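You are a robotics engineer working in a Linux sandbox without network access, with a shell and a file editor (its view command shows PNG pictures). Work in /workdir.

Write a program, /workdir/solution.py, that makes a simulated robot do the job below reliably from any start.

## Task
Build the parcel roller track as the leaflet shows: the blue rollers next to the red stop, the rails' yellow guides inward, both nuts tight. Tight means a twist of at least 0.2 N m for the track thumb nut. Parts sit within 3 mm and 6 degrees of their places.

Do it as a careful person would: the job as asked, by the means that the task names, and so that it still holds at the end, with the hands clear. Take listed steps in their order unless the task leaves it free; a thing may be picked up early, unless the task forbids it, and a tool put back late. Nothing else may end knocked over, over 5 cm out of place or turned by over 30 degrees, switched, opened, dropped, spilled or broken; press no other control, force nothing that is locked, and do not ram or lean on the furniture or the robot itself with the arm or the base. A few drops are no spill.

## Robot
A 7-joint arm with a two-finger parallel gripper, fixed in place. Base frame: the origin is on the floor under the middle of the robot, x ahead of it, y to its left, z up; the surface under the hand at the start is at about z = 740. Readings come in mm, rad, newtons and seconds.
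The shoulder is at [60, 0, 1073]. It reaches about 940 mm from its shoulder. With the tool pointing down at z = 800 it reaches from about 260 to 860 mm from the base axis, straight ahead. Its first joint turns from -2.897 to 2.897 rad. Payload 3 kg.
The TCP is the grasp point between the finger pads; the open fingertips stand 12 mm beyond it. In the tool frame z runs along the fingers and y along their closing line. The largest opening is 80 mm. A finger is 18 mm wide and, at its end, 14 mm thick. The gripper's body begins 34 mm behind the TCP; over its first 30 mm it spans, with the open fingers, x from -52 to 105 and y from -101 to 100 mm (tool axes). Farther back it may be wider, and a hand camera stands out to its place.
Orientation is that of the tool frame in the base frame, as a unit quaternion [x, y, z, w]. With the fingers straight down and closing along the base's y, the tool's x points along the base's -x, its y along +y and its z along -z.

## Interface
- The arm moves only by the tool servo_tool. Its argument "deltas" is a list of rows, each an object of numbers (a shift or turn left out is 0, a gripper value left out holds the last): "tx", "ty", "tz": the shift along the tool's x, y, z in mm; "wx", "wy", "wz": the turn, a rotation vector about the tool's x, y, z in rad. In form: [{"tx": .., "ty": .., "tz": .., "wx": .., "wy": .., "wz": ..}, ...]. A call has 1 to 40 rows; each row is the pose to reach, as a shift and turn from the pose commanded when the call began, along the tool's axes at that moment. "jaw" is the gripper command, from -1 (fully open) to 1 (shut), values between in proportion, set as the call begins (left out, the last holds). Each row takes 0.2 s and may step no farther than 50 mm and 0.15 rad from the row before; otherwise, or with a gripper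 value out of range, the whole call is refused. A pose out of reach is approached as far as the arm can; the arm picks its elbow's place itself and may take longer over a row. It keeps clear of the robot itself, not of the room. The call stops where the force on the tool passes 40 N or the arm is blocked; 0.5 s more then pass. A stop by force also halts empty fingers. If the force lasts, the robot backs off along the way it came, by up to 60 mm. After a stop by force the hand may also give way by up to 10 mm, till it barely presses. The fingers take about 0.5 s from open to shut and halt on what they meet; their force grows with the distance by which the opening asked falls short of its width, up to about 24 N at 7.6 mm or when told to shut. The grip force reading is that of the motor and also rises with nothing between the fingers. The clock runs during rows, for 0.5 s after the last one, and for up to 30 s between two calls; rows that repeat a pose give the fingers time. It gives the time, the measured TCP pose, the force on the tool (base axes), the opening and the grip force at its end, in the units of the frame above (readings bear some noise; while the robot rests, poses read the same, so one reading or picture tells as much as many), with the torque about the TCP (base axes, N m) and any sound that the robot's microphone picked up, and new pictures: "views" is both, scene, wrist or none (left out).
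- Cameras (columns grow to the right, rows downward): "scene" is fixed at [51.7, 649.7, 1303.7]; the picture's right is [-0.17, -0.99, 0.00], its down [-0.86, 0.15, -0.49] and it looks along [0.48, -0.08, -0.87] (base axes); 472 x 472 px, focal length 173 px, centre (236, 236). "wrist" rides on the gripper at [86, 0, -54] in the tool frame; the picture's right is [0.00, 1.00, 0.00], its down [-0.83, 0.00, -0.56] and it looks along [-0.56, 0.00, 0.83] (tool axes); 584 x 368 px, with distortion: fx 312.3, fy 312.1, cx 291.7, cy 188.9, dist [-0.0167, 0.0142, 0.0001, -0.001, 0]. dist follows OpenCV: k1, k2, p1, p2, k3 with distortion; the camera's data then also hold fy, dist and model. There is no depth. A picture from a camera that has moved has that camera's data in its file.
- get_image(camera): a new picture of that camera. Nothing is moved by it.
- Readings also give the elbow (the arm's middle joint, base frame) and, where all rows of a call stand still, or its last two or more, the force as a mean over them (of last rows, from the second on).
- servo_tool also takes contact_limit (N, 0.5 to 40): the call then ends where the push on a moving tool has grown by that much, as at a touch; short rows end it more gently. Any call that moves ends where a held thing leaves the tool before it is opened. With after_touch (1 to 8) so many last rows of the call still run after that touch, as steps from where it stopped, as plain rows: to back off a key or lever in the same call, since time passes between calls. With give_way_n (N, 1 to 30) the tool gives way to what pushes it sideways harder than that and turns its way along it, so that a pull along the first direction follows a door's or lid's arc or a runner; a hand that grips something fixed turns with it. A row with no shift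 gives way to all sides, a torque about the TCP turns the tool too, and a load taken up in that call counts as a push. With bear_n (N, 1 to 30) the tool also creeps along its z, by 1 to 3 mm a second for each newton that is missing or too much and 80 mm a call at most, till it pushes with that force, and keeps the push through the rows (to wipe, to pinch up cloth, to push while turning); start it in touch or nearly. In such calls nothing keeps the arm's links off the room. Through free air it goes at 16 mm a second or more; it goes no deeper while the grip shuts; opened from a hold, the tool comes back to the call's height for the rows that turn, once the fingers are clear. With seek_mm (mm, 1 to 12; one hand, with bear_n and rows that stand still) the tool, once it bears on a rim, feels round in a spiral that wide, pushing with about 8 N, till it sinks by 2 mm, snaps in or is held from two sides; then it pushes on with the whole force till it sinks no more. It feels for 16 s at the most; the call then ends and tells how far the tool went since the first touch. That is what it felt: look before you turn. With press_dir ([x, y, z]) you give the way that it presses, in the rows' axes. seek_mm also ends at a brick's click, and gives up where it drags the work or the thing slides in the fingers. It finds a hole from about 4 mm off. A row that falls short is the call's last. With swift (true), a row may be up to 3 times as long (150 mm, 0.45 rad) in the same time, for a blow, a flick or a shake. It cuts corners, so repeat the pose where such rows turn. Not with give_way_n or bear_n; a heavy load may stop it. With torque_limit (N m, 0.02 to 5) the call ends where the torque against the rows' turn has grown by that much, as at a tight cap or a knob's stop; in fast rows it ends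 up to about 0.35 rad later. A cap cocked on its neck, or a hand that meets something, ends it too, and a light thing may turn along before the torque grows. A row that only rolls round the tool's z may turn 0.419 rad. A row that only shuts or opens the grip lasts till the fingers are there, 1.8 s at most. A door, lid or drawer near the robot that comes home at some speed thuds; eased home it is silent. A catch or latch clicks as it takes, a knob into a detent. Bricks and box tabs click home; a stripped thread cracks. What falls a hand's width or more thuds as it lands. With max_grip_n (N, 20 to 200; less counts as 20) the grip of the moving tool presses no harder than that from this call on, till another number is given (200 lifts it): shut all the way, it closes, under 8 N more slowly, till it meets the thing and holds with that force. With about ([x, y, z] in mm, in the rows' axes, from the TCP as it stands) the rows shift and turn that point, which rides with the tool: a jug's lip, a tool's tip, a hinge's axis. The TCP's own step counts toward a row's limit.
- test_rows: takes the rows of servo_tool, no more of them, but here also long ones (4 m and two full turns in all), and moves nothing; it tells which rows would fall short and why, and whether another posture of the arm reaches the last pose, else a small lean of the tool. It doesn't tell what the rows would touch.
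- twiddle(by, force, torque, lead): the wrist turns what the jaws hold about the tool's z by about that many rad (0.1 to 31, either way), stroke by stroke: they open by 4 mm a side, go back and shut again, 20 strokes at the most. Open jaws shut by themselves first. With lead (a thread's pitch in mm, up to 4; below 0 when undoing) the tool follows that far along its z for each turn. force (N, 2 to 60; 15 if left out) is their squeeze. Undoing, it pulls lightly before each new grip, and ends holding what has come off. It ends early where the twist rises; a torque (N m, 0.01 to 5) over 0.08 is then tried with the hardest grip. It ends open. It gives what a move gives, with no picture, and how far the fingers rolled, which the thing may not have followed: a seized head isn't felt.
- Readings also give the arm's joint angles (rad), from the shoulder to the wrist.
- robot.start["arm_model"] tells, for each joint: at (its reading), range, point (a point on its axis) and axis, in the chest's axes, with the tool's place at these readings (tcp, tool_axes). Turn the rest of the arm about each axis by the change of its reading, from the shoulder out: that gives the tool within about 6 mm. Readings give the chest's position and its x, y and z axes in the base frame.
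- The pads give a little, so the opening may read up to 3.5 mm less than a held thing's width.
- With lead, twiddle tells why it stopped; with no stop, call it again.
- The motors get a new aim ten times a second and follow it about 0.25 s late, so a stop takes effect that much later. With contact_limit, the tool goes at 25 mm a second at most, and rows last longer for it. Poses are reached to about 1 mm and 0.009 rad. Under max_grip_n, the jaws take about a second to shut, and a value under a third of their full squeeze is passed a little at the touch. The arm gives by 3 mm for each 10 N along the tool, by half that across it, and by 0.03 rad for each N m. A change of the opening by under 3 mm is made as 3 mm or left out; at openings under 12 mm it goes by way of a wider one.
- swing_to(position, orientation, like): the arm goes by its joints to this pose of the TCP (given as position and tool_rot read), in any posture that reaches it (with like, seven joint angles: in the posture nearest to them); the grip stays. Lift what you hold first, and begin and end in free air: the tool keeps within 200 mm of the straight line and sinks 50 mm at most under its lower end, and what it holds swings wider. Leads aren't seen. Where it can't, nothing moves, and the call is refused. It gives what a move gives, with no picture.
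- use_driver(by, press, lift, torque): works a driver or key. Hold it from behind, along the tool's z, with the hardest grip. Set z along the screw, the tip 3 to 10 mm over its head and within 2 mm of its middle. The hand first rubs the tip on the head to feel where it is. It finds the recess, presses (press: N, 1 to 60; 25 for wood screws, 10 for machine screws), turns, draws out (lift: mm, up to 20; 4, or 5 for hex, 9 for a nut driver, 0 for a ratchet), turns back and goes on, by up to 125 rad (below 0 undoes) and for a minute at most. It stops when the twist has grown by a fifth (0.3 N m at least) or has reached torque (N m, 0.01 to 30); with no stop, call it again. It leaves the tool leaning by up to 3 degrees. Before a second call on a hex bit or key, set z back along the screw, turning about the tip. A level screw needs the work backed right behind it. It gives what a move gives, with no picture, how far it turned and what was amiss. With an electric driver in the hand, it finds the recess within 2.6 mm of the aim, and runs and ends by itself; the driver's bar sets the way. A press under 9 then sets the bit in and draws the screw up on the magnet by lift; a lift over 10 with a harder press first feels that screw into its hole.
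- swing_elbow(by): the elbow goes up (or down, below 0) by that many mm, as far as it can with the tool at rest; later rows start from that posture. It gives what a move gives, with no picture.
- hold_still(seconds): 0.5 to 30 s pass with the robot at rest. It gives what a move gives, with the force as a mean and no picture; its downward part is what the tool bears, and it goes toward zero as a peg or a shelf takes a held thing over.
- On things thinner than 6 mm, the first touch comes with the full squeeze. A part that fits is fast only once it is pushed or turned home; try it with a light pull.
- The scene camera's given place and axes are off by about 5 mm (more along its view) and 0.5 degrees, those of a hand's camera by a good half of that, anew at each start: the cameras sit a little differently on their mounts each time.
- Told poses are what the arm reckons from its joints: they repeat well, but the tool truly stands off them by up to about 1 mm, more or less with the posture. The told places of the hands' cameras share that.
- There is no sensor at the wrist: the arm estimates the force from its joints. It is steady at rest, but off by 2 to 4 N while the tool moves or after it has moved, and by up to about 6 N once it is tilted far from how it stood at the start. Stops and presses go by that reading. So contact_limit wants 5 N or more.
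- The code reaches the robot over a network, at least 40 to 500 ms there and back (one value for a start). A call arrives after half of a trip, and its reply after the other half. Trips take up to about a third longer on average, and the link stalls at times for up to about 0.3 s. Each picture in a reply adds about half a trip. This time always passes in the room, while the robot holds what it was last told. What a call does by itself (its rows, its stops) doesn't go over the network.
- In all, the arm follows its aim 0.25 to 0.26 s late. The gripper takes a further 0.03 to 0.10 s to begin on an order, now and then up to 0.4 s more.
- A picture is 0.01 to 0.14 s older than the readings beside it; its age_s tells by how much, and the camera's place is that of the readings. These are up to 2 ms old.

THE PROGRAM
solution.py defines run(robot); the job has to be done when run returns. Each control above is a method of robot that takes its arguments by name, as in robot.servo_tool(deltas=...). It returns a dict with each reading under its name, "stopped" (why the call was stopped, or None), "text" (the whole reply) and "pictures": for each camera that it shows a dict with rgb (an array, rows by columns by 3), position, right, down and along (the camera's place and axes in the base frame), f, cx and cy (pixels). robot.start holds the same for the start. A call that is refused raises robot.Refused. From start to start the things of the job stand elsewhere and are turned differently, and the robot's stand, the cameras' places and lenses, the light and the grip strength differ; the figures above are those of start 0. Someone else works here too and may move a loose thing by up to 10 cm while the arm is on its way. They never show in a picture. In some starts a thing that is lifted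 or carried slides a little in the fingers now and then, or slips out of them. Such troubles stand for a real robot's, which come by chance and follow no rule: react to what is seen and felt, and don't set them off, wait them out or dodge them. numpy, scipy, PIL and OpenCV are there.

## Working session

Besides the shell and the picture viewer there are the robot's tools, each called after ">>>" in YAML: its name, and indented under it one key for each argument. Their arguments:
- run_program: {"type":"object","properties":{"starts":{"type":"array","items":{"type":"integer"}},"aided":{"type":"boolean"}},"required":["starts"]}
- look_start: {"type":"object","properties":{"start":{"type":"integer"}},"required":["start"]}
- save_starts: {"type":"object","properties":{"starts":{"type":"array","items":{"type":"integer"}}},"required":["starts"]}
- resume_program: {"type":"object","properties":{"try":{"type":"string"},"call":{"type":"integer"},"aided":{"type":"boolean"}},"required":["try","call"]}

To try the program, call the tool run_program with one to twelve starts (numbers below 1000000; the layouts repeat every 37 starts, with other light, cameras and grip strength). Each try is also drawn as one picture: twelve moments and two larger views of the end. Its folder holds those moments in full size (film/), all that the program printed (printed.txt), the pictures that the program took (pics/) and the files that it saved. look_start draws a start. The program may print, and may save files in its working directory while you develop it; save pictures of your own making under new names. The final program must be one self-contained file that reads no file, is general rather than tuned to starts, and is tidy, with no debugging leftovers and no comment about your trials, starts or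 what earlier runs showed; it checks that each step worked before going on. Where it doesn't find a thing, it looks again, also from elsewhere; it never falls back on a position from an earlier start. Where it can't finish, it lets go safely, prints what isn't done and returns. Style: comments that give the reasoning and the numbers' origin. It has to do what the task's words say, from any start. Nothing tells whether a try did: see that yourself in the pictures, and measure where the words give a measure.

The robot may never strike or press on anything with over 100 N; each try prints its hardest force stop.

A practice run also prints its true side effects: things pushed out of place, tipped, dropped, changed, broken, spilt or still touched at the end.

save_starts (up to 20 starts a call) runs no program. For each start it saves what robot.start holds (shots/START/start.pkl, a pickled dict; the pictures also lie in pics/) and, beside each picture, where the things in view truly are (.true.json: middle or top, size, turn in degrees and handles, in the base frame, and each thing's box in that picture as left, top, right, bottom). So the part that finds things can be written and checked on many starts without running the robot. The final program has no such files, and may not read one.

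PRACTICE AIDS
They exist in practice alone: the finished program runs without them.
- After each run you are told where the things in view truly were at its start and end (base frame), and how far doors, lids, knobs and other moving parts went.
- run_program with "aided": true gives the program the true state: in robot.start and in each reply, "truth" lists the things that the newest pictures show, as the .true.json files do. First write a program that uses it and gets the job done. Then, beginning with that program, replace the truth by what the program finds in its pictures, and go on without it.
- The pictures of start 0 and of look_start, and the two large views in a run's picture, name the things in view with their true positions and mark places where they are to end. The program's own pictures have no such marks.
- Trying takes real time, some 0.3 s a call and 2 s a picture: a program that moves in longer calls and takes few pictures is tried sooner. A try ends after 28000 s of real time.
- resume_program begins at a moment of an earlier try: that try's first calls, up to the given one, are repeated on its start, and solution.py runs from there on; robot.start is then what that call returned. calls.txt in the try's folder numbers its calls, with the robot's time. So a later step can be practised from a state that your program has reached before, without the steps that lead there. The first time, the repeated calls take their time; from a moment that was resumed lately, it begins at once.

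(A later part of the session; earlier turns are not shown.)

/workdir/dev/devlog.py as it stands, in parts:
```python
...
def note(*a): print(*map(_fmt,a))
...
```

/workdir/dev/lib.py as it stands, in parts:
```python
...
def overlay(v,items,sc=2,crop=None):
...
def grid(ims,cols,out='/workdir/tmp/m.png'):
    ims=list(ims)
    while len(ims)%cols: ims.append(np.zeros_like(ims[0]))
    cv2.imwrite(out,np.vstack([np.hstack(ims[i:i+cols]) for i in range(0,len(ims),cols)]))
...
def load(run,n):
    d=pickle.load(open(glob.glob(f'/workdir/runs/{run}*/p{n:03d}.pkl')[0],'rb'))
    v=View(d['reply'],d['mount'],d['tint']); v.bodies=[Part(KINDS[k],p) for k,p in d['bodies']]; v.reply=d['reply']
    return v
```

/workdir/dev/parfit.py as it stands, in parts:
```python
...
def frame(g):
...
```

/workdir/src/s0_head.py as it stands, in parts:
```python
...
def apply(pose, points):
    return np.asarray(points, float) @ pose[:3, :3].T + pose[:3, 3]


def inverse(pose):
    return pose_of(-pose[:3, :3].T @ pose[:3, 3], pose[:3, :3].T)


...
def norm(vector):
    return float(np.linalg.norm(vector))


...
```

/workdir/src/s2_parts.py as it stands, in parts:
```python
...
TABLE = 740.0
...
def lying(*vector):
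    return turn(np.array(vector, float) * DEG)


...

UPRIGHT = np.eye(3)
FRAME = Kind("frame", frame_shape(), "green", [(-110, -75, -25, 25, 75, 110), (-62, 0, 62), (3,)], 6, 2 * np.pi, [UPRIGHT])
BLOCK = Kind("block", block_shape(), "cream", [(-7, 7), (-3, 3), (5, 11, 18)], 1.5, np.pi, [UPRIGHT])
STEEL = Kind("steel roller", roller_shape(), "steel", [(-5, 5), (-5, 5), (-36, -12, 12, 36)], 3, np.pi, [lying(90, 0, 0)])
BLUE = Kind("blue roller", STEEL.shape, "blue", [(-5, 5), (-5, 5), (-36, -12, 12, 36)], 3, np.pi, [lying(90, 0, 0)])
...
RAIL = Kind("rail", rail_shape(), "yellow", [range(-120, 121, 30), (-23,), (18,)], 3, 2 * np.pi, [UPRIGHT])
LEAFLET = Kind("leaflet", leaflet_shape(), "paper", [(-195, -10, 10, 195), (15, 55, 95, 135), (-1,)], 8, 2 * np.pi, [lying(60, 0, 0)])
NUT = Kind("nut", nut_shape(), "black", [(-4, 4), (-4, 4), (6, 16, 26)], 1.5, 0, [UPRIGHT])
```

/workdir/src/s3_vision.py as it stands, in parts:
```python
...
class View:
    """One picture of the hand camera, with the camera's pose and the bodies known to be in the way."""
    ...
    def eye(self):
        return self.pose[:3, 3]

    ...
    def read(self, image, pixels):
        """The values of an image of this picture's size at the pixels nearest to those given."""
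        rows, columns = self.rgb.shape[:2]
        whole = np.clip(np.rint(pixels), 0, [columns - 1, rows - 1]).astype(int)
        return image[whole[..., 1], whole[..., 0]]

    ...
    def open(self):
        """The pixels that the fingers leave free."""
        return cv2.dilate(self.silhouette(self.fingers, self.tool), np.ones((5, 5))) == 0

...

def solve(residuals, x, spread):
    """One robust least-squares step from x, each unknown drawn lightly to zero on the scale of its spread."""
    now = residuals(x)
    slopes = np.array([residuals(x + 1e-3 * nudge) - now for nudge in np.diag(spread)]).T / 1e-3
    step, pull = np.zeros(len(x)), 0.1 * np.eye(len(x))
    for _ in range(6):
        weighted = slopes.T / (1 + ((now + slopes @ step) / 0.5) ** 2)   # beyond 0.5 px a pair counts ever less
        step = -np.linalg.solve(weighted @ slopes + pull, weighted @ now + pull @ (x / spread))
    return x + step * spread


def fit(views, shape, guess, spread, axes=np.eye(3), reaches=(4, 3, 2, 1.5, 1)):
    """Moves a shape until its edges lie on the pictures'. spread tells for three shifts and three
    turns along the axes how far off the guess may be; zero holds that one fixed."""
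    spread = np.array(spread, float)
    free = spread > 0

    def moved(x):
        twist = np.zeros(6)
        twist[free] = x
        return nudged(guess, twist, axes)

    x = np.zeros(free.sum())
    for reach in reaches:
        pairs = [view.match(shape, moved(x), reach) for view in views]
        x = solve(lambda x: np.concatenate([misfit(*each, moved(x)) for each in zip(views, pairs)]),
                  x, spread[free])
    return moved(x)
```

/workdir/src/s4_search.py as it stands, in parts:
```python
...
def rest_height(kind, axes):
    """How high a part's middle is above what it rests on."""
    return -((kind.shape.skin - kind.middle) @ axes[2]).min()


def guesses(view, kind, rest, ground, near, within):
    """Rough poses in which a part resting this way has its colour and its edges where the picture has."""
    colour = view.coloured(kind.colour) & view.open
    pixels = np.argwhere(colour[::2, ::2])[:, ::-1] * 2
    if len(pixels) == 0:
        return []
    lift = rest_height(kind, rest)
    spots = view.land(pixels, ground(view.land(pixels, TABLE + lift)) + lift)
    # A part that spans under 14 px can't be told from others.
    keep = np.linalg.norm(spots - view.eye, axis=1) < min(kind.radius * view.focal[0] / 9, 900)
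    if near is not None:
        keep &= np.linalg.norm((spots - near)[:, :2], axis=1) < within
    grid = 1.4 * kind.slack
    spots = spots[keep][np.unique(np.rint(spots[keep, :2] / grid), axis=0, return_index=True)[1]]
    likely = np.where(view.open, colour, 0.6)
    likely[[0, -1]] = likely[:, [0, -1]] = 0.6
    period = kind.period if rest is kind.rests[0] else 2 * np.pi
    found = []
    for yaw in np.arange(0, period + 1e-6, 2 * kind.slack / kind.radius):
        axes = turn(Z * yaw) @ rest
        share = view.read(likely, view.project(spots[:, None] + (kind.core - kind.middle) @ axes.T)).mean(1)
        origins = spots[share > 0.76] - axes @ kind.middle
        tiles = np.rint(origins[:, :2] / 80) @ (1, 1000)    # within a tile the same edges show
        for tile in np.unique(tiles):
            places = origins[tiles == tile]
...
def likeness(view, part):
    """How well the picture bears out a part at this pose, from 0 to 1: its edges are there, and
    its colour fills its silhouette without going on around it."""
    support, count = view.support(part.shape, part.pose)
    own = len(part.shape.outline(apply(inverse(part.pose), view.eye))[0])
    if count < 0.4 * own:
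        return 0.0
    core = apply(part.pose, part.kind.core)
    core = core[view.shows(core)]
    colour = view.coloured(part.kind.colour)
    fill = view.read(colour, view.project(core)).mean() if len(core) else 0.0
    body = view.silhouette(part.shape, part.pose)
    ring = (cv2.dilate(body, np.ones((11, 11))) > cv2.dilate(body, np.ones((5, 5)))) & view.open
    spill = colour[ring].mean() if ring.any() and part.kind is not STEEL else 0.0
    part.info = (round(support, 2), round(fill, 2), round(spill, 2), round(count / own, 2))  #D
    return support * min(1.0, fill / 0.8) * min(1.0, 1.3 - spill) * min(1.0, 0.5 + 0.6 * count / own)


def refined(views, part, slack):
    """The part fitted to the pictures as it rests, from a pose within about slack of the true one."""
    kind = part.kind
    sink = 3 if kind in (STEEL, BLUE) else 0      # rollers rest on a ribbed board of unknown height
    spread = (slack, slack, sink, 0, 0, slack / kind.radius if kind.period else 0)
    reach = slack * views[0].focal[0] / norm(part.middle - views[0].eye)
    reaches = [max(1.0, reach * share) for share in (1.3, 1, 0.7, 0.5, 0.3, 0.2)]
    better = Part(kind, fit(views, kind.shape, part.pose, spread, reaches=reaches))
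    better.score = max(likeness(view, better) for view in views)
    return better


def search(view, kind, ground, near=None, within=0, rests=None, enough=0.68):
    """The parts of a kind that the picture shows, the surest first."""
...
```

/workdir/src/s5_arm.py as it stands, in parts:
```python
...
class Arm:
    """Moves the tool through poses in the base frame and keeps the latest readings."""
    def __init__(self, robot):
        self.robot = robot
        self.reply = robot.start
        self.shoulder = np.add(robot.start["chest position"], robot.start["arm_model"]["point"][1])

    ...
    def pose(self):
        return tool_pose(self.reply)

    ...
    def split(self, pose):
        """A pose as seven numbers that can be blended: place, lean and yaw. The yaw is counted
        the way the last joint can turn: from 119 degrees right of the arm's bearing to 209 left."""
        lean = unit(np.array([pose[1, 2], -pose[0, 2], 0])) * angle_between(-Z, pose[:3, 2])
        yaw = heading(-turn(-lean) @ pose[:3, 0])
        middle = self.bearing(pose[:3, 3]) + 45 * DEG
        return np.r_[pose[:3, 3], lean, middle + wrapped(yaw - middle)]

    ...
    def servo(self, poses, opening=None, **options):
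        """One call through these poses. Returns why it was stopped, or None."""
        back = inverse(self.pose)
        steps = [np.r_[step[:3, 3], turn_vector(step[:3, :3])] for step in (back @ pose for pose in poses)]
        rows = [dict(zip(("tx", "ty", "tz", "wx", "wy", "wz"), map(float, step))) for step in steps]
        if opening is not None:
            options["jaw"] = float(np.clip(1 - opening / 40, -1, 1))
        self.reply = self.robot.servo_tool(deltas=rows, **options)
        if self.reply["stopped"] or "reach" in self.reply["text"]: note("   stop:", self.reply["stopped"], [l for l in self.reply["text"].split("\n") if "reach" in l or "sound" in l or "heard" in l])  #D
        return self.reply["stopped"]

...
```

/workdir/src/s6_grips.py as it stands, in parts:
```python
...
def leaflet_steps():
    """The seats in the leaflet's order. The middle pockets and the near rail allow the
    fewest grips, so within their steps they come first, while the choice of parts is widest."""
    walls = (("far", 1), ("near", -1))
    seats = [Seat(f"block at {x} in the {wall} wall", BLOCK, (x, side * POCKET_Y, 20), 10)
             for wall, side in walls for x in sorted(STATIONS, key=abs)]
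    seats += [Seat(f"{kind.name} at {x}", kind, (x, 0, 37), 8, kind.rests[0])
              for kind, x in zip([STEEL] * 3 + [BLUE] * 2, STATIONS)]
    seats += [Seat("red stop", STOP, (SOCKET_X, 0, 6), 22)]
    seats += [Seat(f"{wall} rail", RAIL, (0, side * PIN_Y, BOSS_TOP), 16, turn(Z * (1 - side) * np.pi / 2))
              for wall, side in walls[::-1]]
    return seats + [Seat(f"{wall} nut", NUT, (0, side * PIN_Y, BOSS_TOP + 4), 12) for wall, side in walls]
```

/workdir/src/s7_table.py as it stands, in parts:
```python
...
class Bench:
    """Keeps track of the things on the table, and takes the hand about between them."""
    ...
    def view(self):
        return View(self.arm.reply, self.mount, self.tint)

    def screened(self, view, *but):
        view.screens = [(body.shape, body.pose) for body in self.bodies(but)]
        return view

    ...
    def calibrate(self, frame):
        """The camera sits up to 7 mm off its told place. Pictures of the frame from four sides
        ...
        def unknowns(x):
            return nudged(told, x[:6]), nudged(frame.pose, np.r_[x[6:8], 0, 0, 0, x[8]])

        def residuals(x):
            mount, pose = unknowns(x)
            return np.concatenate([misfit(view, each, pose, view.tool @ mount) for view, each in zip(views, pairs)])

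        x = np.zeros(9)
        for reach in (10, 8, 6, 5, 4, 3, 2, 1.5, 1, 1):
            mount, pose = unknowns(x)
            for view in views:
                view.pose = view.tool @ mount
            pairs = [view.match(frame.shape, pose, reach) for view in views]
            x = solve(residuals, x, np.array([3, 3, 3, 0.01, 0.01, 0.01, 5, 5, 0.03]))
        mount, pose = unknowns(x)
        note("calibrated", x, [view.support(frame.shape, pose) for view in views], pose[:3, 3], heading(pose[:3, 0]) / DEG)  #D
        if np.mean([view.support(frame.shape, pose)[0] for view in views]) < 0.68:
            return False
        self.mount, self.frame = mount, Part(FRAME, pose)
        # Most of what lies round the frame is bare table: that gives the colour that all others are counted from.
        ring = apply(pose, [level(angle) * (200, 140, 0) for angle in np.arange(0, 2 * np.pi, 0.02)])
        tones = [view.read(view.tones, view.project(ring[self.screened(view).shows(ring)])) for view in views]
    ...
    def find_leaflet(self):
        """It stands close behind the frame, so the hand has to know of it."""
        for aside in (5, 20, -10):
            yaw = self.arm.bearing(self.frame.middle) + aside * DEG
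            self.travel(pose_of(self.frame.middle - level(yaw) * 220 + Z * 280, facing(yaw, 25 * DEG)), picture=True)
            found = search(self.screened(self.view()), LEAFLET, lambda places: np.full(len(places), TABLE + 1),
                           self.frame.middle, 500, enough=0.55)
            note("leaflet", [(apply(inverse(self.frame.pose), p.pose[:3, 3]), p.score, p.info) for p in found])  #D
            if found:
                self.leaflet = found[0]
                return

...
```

View /workdir/tmp/m.png

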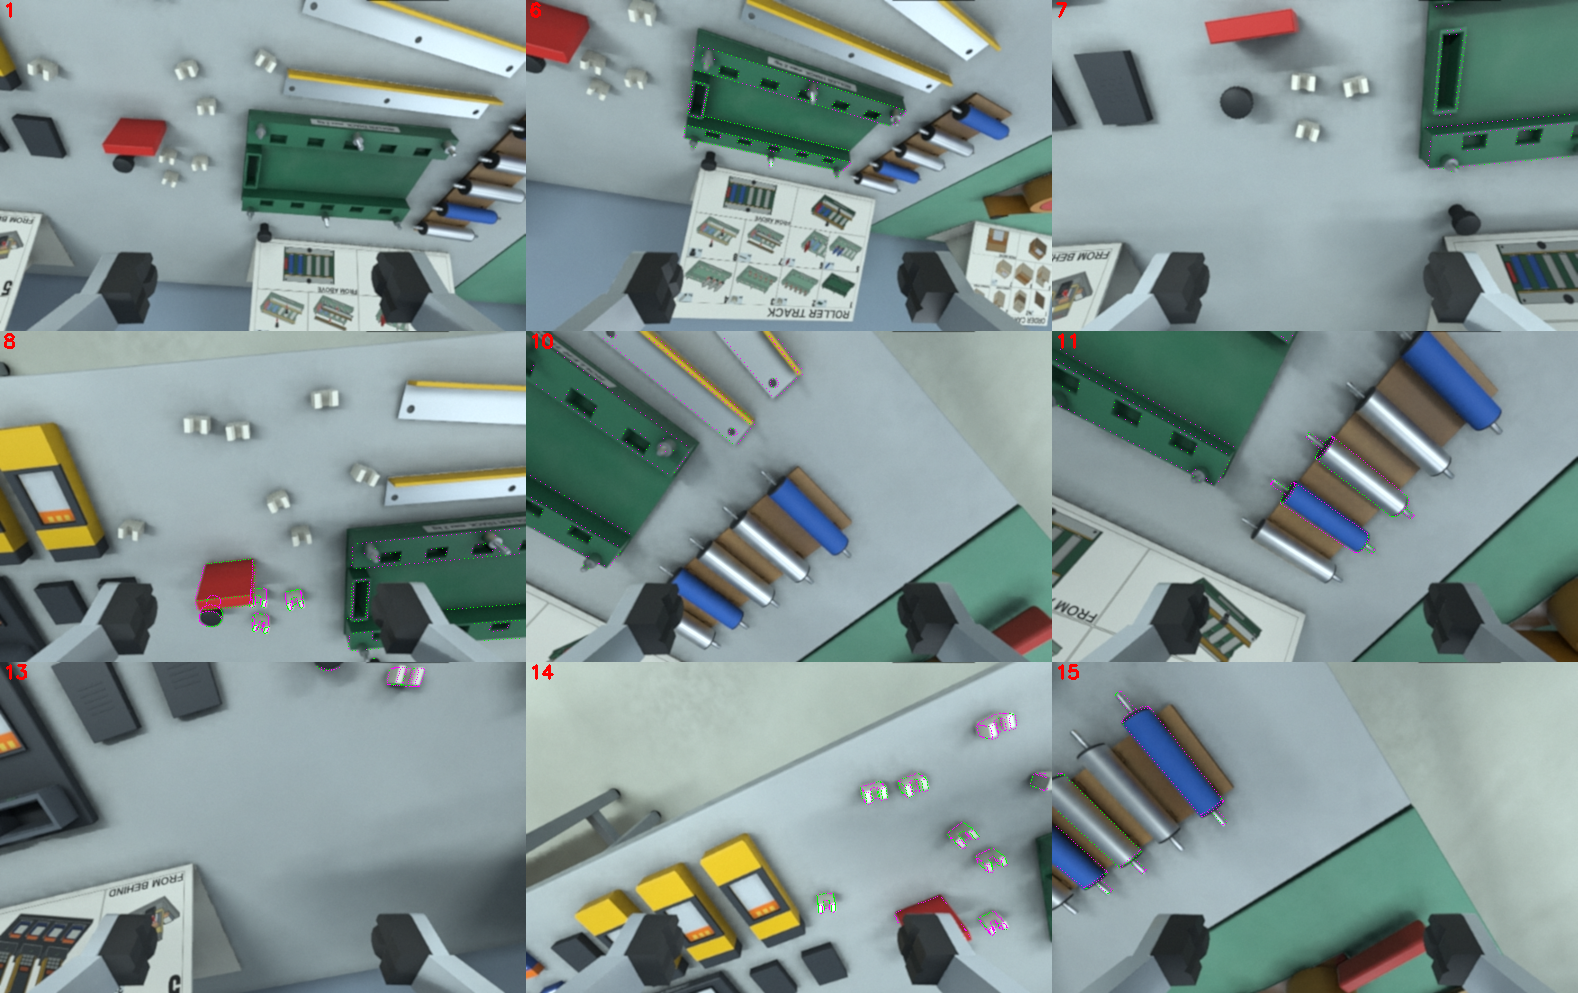

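```bash
cd /workdir && python - <<'E'
s=open('src/s3_vision.py').read()
a=s.index('def solve'); b=s.index('def fit(')
s=s[:a]+'''def solve(residuals, x, spread, reach):
    """One robust least-squares step from x, each unknown drawn lightly to zero on the scale of its
    spread. Pairs that miss by over half the reach count ever less."""
    now = residuals(x)
    slopes = np.array([residuals(x + 1e-3 * nudge) - now for nudge in np.diag(spread)]).T / 1e-3
    step, pull = np.zeros(len(x)), 0.1 * np.eye(len(x))
    for _ in range(8):
        weighted = slopes.T / (1 + ((now + slopes @ step) / (reach / 2)) ** 2)
        step = -np.linalg.solve(weighted @ slopes + pull, weighted @ now + pull @ (x / spread))
    return x + step * spread


'''+s[b:]
s=s.replace("x, spread[free])","x, spread[free], reach)").replace("reaches=(4, 3, 2, 1.5, 1))","reaches=(4, 3, 2, 1.5, 1, 1))")
open('src/s3_vision.py','w').write(s)

s=open('src/s7_table.py').read()
s=s.replace("for reach in (10, 8, 6, 5, 4, 3, 2, 1.5, 1, 1):","for reach in (10, 8, 6, 5, 4, 4, 3, 3, 2, 2, 1.5, 1, 1):").replace("5, 5, 0.03]))","5, 5, 0.03]), reach)")
s=s.replace("self.leaflet = found[0]","self.leaflet = min(found, key=lambda board: norm(board.middle - self.frame.middle))")
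s=s.replace("search(self.screened(self.view()), LEAFLET, lambda places: np.full(len(places), TABLE + 1),\n                           self.frame.middle, 500, enough=0.55)","search(self.screened(self.view()), LEAFLET, self.ground, self.frame.middle, 450, enough=0.5)")
open('src/s7_table.py','w').write(s)

s=open('src/s4_search.py').read()
s=s.replace('''    sink = 3 if kind in (STEEL, BLUE) else 0      # rollers rest on a ribbed board of unknown height
    spread = (slack, slack, sink, 0, 0,''','''    spread = (slack, slack, 0, 0, 0,''')
s=s.replace("    lift = rest_height(kind, rest)\n","    rest, raised = rest\n    lift = rest_height(kind, rest) + raised\n")
s=s.replace("period = kind.period if rest is kind.rests[0] else 2 * np.pi","period = kind.period if rest is kind.rests[0][0] else 2 * np.pi")
s=s.replace("min(1.0, 1.3 - spill)","min(1.0, 1.2 - spill)")
open('src/s4_search.py','w').write(s)
s=open('src/s2_parts.py').read()
s=s.replace("[UPRIGHT])","[(UPRIGHT, 0)])").replace("[lying(90, 0, 0)])","[(LEVEL, 6.1), (LEVEL, 0)])").replace("[lying(60, 0, 0)]","[(lying(60, 0, 0), 0)]").replace("UPRIGHT = np.eye(3)","UPRIGHT, LEVEL = np.eye(3), lying(90, 0, 0)")
open('src/s2_parts.py','w').write(s)
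s=open('src/s6_grips.py').read().replace("kind.rests[0])","LEVEL)")
open('src/s6_grips.py','w').write(s)

s=open('src/s5_arm.py').read()
s=s.replace('''        self.shoulder = np''','''        self.aim = self.pose              # the commanded pose, as far as it is known
        self.shoulder = np''')
s=s.replace('''        back = inverse(self.pose)
''','''        # Rows count from the commanded pose. That is the measured one, unless the arm gives under a load.
        back = inverse(self.aim if norm(self.aim[:3, 3] - self.pose[:3, 3]) > 2 else self.pose)
''').replace('''        if self.reply["stopped"] or "reach"''','''        self.aim = self.pose if self.reply["stopped"] or "out of reach" in self.reply["text"] else poses[-1]
        if self.reply["stopped"] or "reach"''')
open('src/s5_arm.py','w').write(s)
E
cat > tmp/q.py <<'E'
exec(open('dev/lib.py').read())
exec(open('dev/devlog.py').read().split('_view=')[0])
class R: pass
r=R(); r.start=load('013',1).reply; r.start['arm_model']={'point':[0,[60,0,0]]}
b=Bench(Arm(r),leaflet_steps())
it=iter([load('013',n) for n in (2,3,4,5)]); b.look=lambda *a:next(it)
fr=search(load('013',1),FRAME,b.ground,enough=0.35); print([(f.score,f.info,f.middle) for f in fr])
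b.calibrate(fr[0]); print(b.mount[:3,3])
def V(n):
    return b.screened(View(load('013',n).reply,b.mount,b.tint))
v=V(6); ps=search(v,LEAFLET,b.ground,b.frame.middle,450,enough=.5); note([(apply(inverse(b.frame.pose),p.pose[:3,3]),p.score,p.info) for p in ps])
ims=[overlay(v,[(p.shape,p.pose) for p in ps[-1:]],2)]
for n in (10,11,15):
    v=V(n); ps=[]
    for k in (STEEL,BLUE): ps+=search(v,k,b.ground,enough=0.45)
    note(n,[(p.middle,p.score,p.info) for p in ps])
    if n==11: ims.append(overlay(v,[(p.shape,p.pose) for p in ps],2))
grid(ims,1)
E
python tmp/q.py
```

```text
[(0.7339021003119142, (0.73, np.float64(1.0), np.float64(0.0), 1.0), array([349.19752252, 567.49034512, 743.        ]))]
calibrated [-1.67 -0.93 0.29 0.00 -0.00 -0.01 0.84 3.21 0.01] ((0.62 455) (0.71 470) (0.84 496) (0.74 462)) [350.03 570.70 740.00] -42.92
tint [-0.07 -0.10]
[ 85.11787701  -1.55725929 -53.17731871]
(([-103.61 206.38 5.10] 0.76 (0.76 1.00 0.01 0.91)) ([-223.07 394.89 5.10] 0.53 (0.73 0.88 0.48 1.00)))
10 (([167.33 757.27 759.06] 0.65 (0.65 1.00 0.00 1.00)) ([124.71 720.63 759.06] 0.63 (0.63 1.00 0.00 1.00)) ([210.61 793.62 759.06] 0.72 (0.75 1.00 0.00 0.78)) ([81.69 684.20 759.06] 0.66 (0.66 1.00 0.00 1.00)))
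11 (([124.87 719.56 759.06] 0.73 (0.73 1.00 0.00 1.00)) ([167.59 756.02 759.06] 0.70 (0.70 1.00 0.00 1.00)) ([253.25 829.17 759.06] 0.69 (0.69 1.00 0.00 1.00)) ([82.26 683.10 759.06] 0.72 (0.75 1.00 0.00 0.77)) ([210.26 792.39 759.06] 0.71 (0.71 1.00 0.00 1.00)))
15 (([124.37 720.64 759.06] 0.88 (0.88 1.00 0.00 1.00)) ([167.11 757.05 759.06] 0.78 (0.83 0.80 0.00 0.73)) ([81.76 684.39 759.06] 0.68 (0.68 1.00 0.00 1.00)) ([210.23 793.67 759.06] 0.53 (0.66 1.00 0.00 0.51)))
```

```bash
cd /workdir; ls; wc -l src/*.py dev/*.py; cat src/s0_head.py src/s1_shapes.py src/s2_parts.py
```

```text
dev
pics
runs
shots
solution.py
src
start0
tmp
   87 src/s0_head.py
  120 src/s1_shapes.py
  143 src/s2_parts.py
  239 src/s3_vision.py
  113 src/s4_search.py
  115 src/s5_arm.py
   73 src/s6_grips.py
  197 src/s7_table.py
  156 src/s8_job.py
   28 dev/base.py
   32 dev/base2.py
   21 dev/devlog.py
   48 dev/exp1.py
   32 dev/exp2.py
   10 dev/exp3.py
   77 dev/geo.py
   25 dev/lib.py
    7 dev/mk.py
   70 dev/parfit.py
    5 dev/show.py
 1598 total
"""Builds the parcel roller track in the order of its leaflet.

    1     the frame stands on the table
    2, 3  five bearing blocks into the far wall, five into the wall with the label
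    4, 5  three steel rollers, then two blue ones at the end with the socket
    6     the red stop into its socket
    7     two rails onto the pins, their yellow guides inward
    8     two thumb nuts onto the studs, tight

Everything is found with the hand camera, by fitting the edges of a model of
each part to the picture. Lengths are in mm, angles in rad. A pose is a 4 x 4
matrix that takes a part's own coordinates to the robot's base frame.
"""
from collections import Counter
from functools import cache, cached_property
from itertools import product

import cv2
import numpy as np
from scipy.ndimage import gaussian_filter1d
from scipy.spatial.transform import Rotation

X, Y, Z = np.eye(3)
DEG = np.pi / 180


# ---------------------------------------------------------------- poses

def pose_of(place=(0, 0, 0), axes=None):
    pose = np.eye(4)
    pose[:3, 3] = place
    if axes is not None:
        pose[:3, :3] = axes
    return pose


def turn(vector):
    """The rotation matrix of a rotation vector."""
    return cv2.Rodrigues(np.asarray(vector, float))[0]


def turn_vector(axes):
    return Rotation.from_matrix(axes).as_rotvec()


def apply(pose, points):
    return np.asarray(points, float) @ pose[:3, :3].T + pose[:3, 3]


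def inverse(pose):
    return pose_of(-pose[:3, :3].T @ pose[:3, 3], pose[:3, :3].T)


def shifted(pose, by):
    return pose_of(pose[:3, 3] + by, pose[:3, :3])


def nudged(pose, twist, axes=np.eye(3)):
    """The pose shifted by twist[:3] and turned on the spot by twist[3:], along the given axes."""
    return pose_of(pose[:3, 3] + axes @ twist[:3], turn(axes @ twist[3:]) @ pose[:3, :3])


def norm(vector):
    return float(np.linalg.norm(vector))


def unit(vectors):
    return vectors / np.maximum(np.linalg.norm(vectors, axis=-1, keepdims=True), 1e-9)


def heading(vector):
    return float(np.arctan2(vector[1], vector[0]))


def level(angle):
    """The level unit vector with this heading."""
    return np.array([np.cos(angle), np.sin(angle), 0.0])


def wrapped(angle, period=2 * np.pi):
    return (angle + period / 2) % period - period / 2


def angle_between(a, b):
    return float(np.arccos(np.clip(unit(a) @ unit(b), -1, 1)))


# ---------------------------------------------------------------- shapes

class Shape:
    """A rigid body: the edges that show in a picture, and the solids that hide things."""

    def __init__(self, step):
        self.step = step                  # spacing of the sample points on its edges
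        self.points = np.zeros((0, 3))
        self.tangents = np.zeros((0, 3))
        self.boxes = []                   # (low corner, high corner)
        self.drums = []                   # (middle, radius, half length), all along z

    def spaced(self, a, b):
        """Points along a straight edge, short of its corners, and their direction."""
        a, b = np.array(a, float), np.array(b, float)
        count = max(1, round(norm(b - a) / self.step) - 1)
        share = np.arange(1, count + 1)[:, None] / (count + 1)
        return a + share * (b - a), np.tile(unit(b - a), (count, 1))

    def add(self, points, tangents):
        self.points = np.vstack([self.points, points])
        self.tangents = np.vstack([self.tangents, tangents])

    def line(self, a, b):
        self.add(*self.spaced(a, b))

    def loop(self, corners):
        for a, b in zip(corners, corners[1:] + corners[:1]):
            self.line(a, b)

    def rectangle(self, x, y, z):
        self.loop([(x[0], y[0], z), (x[1], y[0], z), (x[1], y[1], z), (x[0], y[1], z)])

    def circle(self, middle, radius):
        count = max(12, round(2 * np.pi * radius / self.step))
        spokes = np.array([level(2 * np.pi * k / count) for k in range(count)])
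        self.add(middle + radius * spokes, np.cross(Z, spokes))

    def solid(self, x, y, z):
        self.boxes.append(tuple(np.sort(np.array([x, y, z], float), axis=1).T))

    def box(self, x, y, z):
        self.solid(x, y, z)
        for height in z:
            self.rectangle(x, y, height)
        for corner in product(x, y):
            self.line((*corner, z[0]), (*corner, z[1]))

    def drum(self, radius, z):
        self.drums.append((Z * np.mean(z), radius, abs(z[1] - z[0]) / 2))
        for height in z:
            self.circle(Z * height, radius)

    def hides(self, points, eye):
        """Which points lie behind this body as seen from eye (all in its own coordinates)."""
        skin = 0.15                       # so that a body does not hide its own surface
        ray = eye - points
        ray[np.abs(ray) < 1e-9] = 1e-9
        hidden = np.zeros(len(points), bool)
        for low, high in self.boxes:
            a, b = (low + skin - points) / ray, (high - skin - points) / ray
            enter, leave = np.minimum(a, b).max(1), np.maximum(a, b).min(1)
            hidden |= np.maximum(enter, 0) < np.minimum(leave, 1)
        for middle, radius, half in self.drums:
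            start = points - middle
            square = (ray[:, :2] ** 2).sum(1)
            nearest = -(start[:, :2] * ray[:, :2]).sum(1) / square
            inside = nearest ** 2 - ((start[:, :2] ** 2).sum(1) - (radius - skin) ** 2) / square
            chord = np.sqrt(np.maximum(inside, 0))
            a, b = (skin - half - start[:, 2]) / ray[:, 2], (half - skin - start[:, 2]) / ray[:, 2]
            enter = np.maximum(nearest - chord, np.minimum(a, b))
            leave = np.minimum(nearest + chord, np.maximum(a, b))
            hidden |= np.maximum(enter, 0) < np.minimum(leave, 1)
        return hidden

    def outline(self, eye):
        """The edge points and directions that show from eye, with the drums' contours."""
        pieces = [(self.points, self.tangents)]
        for middle, radius, half in self.drums:
            away = norm((eye - middle)[:2])
            if away > radius:
                for side in (-1, 1):
                    rim = middle + radius * level(heading(eye - middle) + side * np.arccos(radius / away))
                    pieces.append(self.spaced(rim - half * Z, rim + half * Z))
        points, tangents = (np.vstack(part) for part in zip(*pieces))
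        seen = ~self.hides(points, eye)
        return points[seen], tangents[seen]

    @cached_property
    def skin(self):
        """Points all over the solids, at most 4 mm apart, for working out clearances."""
        def spread(low, high):
            return np.linspace(low, high, int(np.ceil((high - low) / 4)) + 1)
        points = []
        for low, high in self.boxes:
            grid = np.array(list(product(*map(spread, low, high))))
            points.append(grid[(np.isclose(grid, low) | np.isclose(grid, high)).any(1)])
        for middle, radius, half in self.drums:
            rim = np.array([level(a) for a in spread(0, 2 * np.pi * radius) / radius]) * radius
            points += [middle + rim + Z * z for z in spread(-half, half)]
            points += [middle + rim * share + Z * z for share in (0.3, 0.65) for z in (-half, half)]
        return np.vstack(points)

    @cached_property
    def hulls(self):
        """For each solid, the points that span it."""
        rim = np.array([level(k * np.pi / 8) for k in range(16)])
        return ([np.array(list(product(*zip(low, high)))) for low, high in self.boxes]
                + [np.vstack([middle + radius * rim + Z * z for z in (-half, half)])
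                   for middle, radius, half in self.drums])

    def distance(self, points):
        """How far each point is from the solids; below zero inside them."""
        gaps = [np.maximum(low - points, points - high) for low, high in self.boxes]
        gaps += [np.c_[np.hypot(*(points - middle)[:, :2].T) - radius, np.abs(points[:, 2] - middle[2]) - half]
                 for middle, radius, half in self.drums]
        return np.min([np.linalg.norm(np.maximum(gap, 0), axis=1) + np.minimum(gap.max(1), 0)
                       for gap in gaps], axis=0)


# ---------------------------------------------------------------- the kit and the hand
# All sizes are measured from pictures of the parts, to about 0.2 mm.

TABLE = 740.0
WALL_TOP = 30.0                           # heights above the table
BOSS_TOP = 42.0
STATIONS = (-100, -50, 0, 50, 100)        # of the pockets, along the frame
POCKET_Y, PIN_Y, PIN_X, SOCKET_X = 64.0, 81.0, 125.0, 129.5


def frame_shape():
    """x points to the end with the socket; the wall with the label is the one at -y."""
    shape = Shape(5)
    shape.solid((-141.5, 141.5), (-88, 88), (0, 6))
    for side in (-1, 1):
        wall = (side * 53.4, side * 88)
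        shape.solid((-141.5, 141.5), wall, (0, WALL_TOP))
        shape.rectangle((-141.5, 141.5), wall, WALL_TOP)
        shape.line((-141.5, wall[0], 6), (141.5, wall[0], 6))
        for x in STATIONS:
            shape.rectangle((x - 11.15, x + 11.15), (side * POCKET_Y - 7.15, side * POCKET_Y + 7.15), WALL_TOP)
        for x, top in ((-PIN_X, 53), (0, 58), (PIN_X, 53)):
            shape.drums.append((np.array([x, side * PIN_Y, (WALL_TOP + BOSS_TOP) / 2]), 6, 6))
            shape.drums.append((np.array([x, side * PIN_Y, (BOSS_TOP + top) / 2]), 3, (top - BOSS_TOP) / 2))
    shape.solid((SOCKET_X - 10.4, SOCKET_X + 10.4), (-34.5, 34.5), (0, 28))
    for x, y in ((10.4, 34.5), (8.3, 31.2)):
        shape.rectangle((SOCKET_X - x, SOCKET_X + x), (-y, y), 28)
    return shape


def block_shape():
    """20 x 12 x 22 with a chamfered slot for the axle; its tapered foot of 2 mm doesn't show from above."""
    shape = Shape(1.6)
    profile = [(-10, 1.9), (10, 1.9), (10, 22), (5.25, 22), (3.35, 19), (3.35, 14),
               (-3.35, 14), (-3.35, 19), (-5.25, 22), (-10, 22)]
    for y in (-6, 6):
        shape.loop([(x, y, z) for x, z in profile])
    for x, z in profile:
        shape.line((x, -6, z), (x, 6, z))
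    shape.solid((-8.5, 8.5), (-4.5, 4.5), (0, 1.9))
    shape.solid((-10, 10), (-6, 6), (1.9, 14))
    for side in (-1, 1):
        shape.solid((side * 3.35, side * 10), (-6, 6), (1.9, 19))
        shape.solid((side * 5.25, side * 10), (-6, 6), (1.9, 22))
    return shape


def roller_shape():
    """The origin is its middle and z its axis."""
    shape = Shape(3)
    for radius, half in ((13, 48.1), (12.7, 50.1), (2.9, 68.8)):      # tube, black end caps, axle
        shape.drum(radius, (-half, half))
    return shape


def stop_shape():
    """14 x 60 x 62, with a foot like the block's."""
    shape = Shape(3)
    shape.solid((-5.5, 5.5), (-28.5, 28.5), (0, 2))
    shape.box((-7, 7), (-30, 30), (2, 62))
    return shape


def rail_shape():
    """The origin is under the middle hole; the yellow guide stands on the plate's edge at -y."""
    shape = Shape(4)
    for y, top in (((-21.1, 9), 4), ((-25, -21.1), 21.6)):
        shape.solid((-135, 135), y, (0, top))
        shape.rectangle((-135, 135), y, top)
    for x in (-PIN_X, 0, PIN_X):
        shape.circle(np.array([x, 0, 4]), 3.6)
    return shape


def nut_shape():
    shape = Shape(2)
    shape.drum(8.9, (0, 20.7))
    shape.drum(13.7, (20.7, 30.6))
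    return shape


def leaflet_shape():
    """An A3 board; y runs up it and z points out of its face."""
    shape = Shape(8)
    shape.solid((-210, 210), (-3, 297), (-5, 0))
    shape.rectangle((-210, 210), (0, 297), 0)
    return shape


def finger_shape(opening, margin=0.0):
    """Both fingers in the tool frame: 18 wide and 14 thick at the pads, then flaring to 27."""
    shape = Shape(4)
    for side in (-1, 1):
        for inner, outer, z in ((0, 14, (-6, 12)), (8, 19, (-12, -6)), (11, 24, (-18, -12)), (13, 27, (-34, -18))):
            shape.solid((-9 - margin, 9 + margin),
                        side * (opening / 2 + np.array([inner - margin, outer + margin])),
                        (z[0], z[1] + margin))
    return shape


@cache
def hand_shape(opening):
    shape = finger_shape(opening)
    shape.solid((-21, 21), (-100, 100), (-46, -36))           # the palm: it touches things 37 behind the TCP
    shape.solid((-32, 32), (-104, 104), (-130, -46))
    shape.solid((-53, -28), (-19, 19), (-82, -43))            # a box on one side
    shape.solid((28, 113), (-16, 16), (-100, -48))            # the camera on the other
    shape.drum(55, (-300, -100))                              # the wrist
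    return shape


def tool_pose(reply):
    return pose_of(reply["position"], Rotation.from_quat(reply["tool_rot"]).as_matrix())


def lying(*vector):
    return turn(np.array(vector, float) * DEG)


class Kind:
    """What all parts of one sort have in common."""

    def __init__(self, name, shape, colour, core, slack, period, rests):
        self.name, self.shape, self.colour = name, shape, colour
        self.core = np.array(list(product(*core)), float)   # inner points: they bear its colour in any view
        self.middle = self.core.mean(0)
        self.slack = slack                # how finely it is searched for
        self.period = period              # the turn about the upright after which it looks the same
        self.rests = rests                # its axes when it rests on something level; the usual way first
        self.radius = np.linalg.norm(shape.skin - self.middle, axis=1).max()


UPRIGHT, LEVEL = np.eye(3), lying(90, 0, 0)
FRAME = Kind("frame", frame_shape(), "green", [(-110, -75, -25, 25, 75, 110), (-62, 0, 62), (3,)], 6, 2 * np.pi, [(UPRIGHT, 0)])
BLOCK = Kind("block", block_shape(), "cream", [(-7, 7), (-3, 3), (5, 11, 18)], 1.5, np.pi, [(UPRIGHT, 0)])
STEEL = Kind("steel roller", roller_shape(), "steel", [(-5, 5), (-5, 5), (-36, -12, 12, 36)], 3, np.pi, [(LEVEL, 6.1), (LEVEL, 0)])
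BLUE = Kind("blue roller", STEEL.shape, "blue", [(-5, 5), (-5, 5), (-36, -12, 12, 36)], 3, np.pi, [(LEVEL, 6.1), (LEVEL, 0)])
STOP = Kind("stop", stop_shape(), "red", [(-3, 3), (-23, 23), (9, 32, 55)], 2.5, np.pi, [(UPRIGHT, 0)])
RAIL = Kind("rail", rail_shape(), "yellow", [range(-120, 121, 30), (-23,), (18,)], 3, 2 * np.pi, [(UPRIGHT, 0)])
LEAFLET = Kind("leaflet", leaflet_shape(), "paper", [(-195, -10, 10, 195), (15, 55, 95, 135), (-1,)], 8, 2 * np.pi, [(lying(60, 0, 0), 0)])
NUT = Kind("nut", nut_shape(), "black", [(-4, 4), (-4, 4), (6, 16, 26)], 1.5, 0, [(UPRIGHT, 0)])
```

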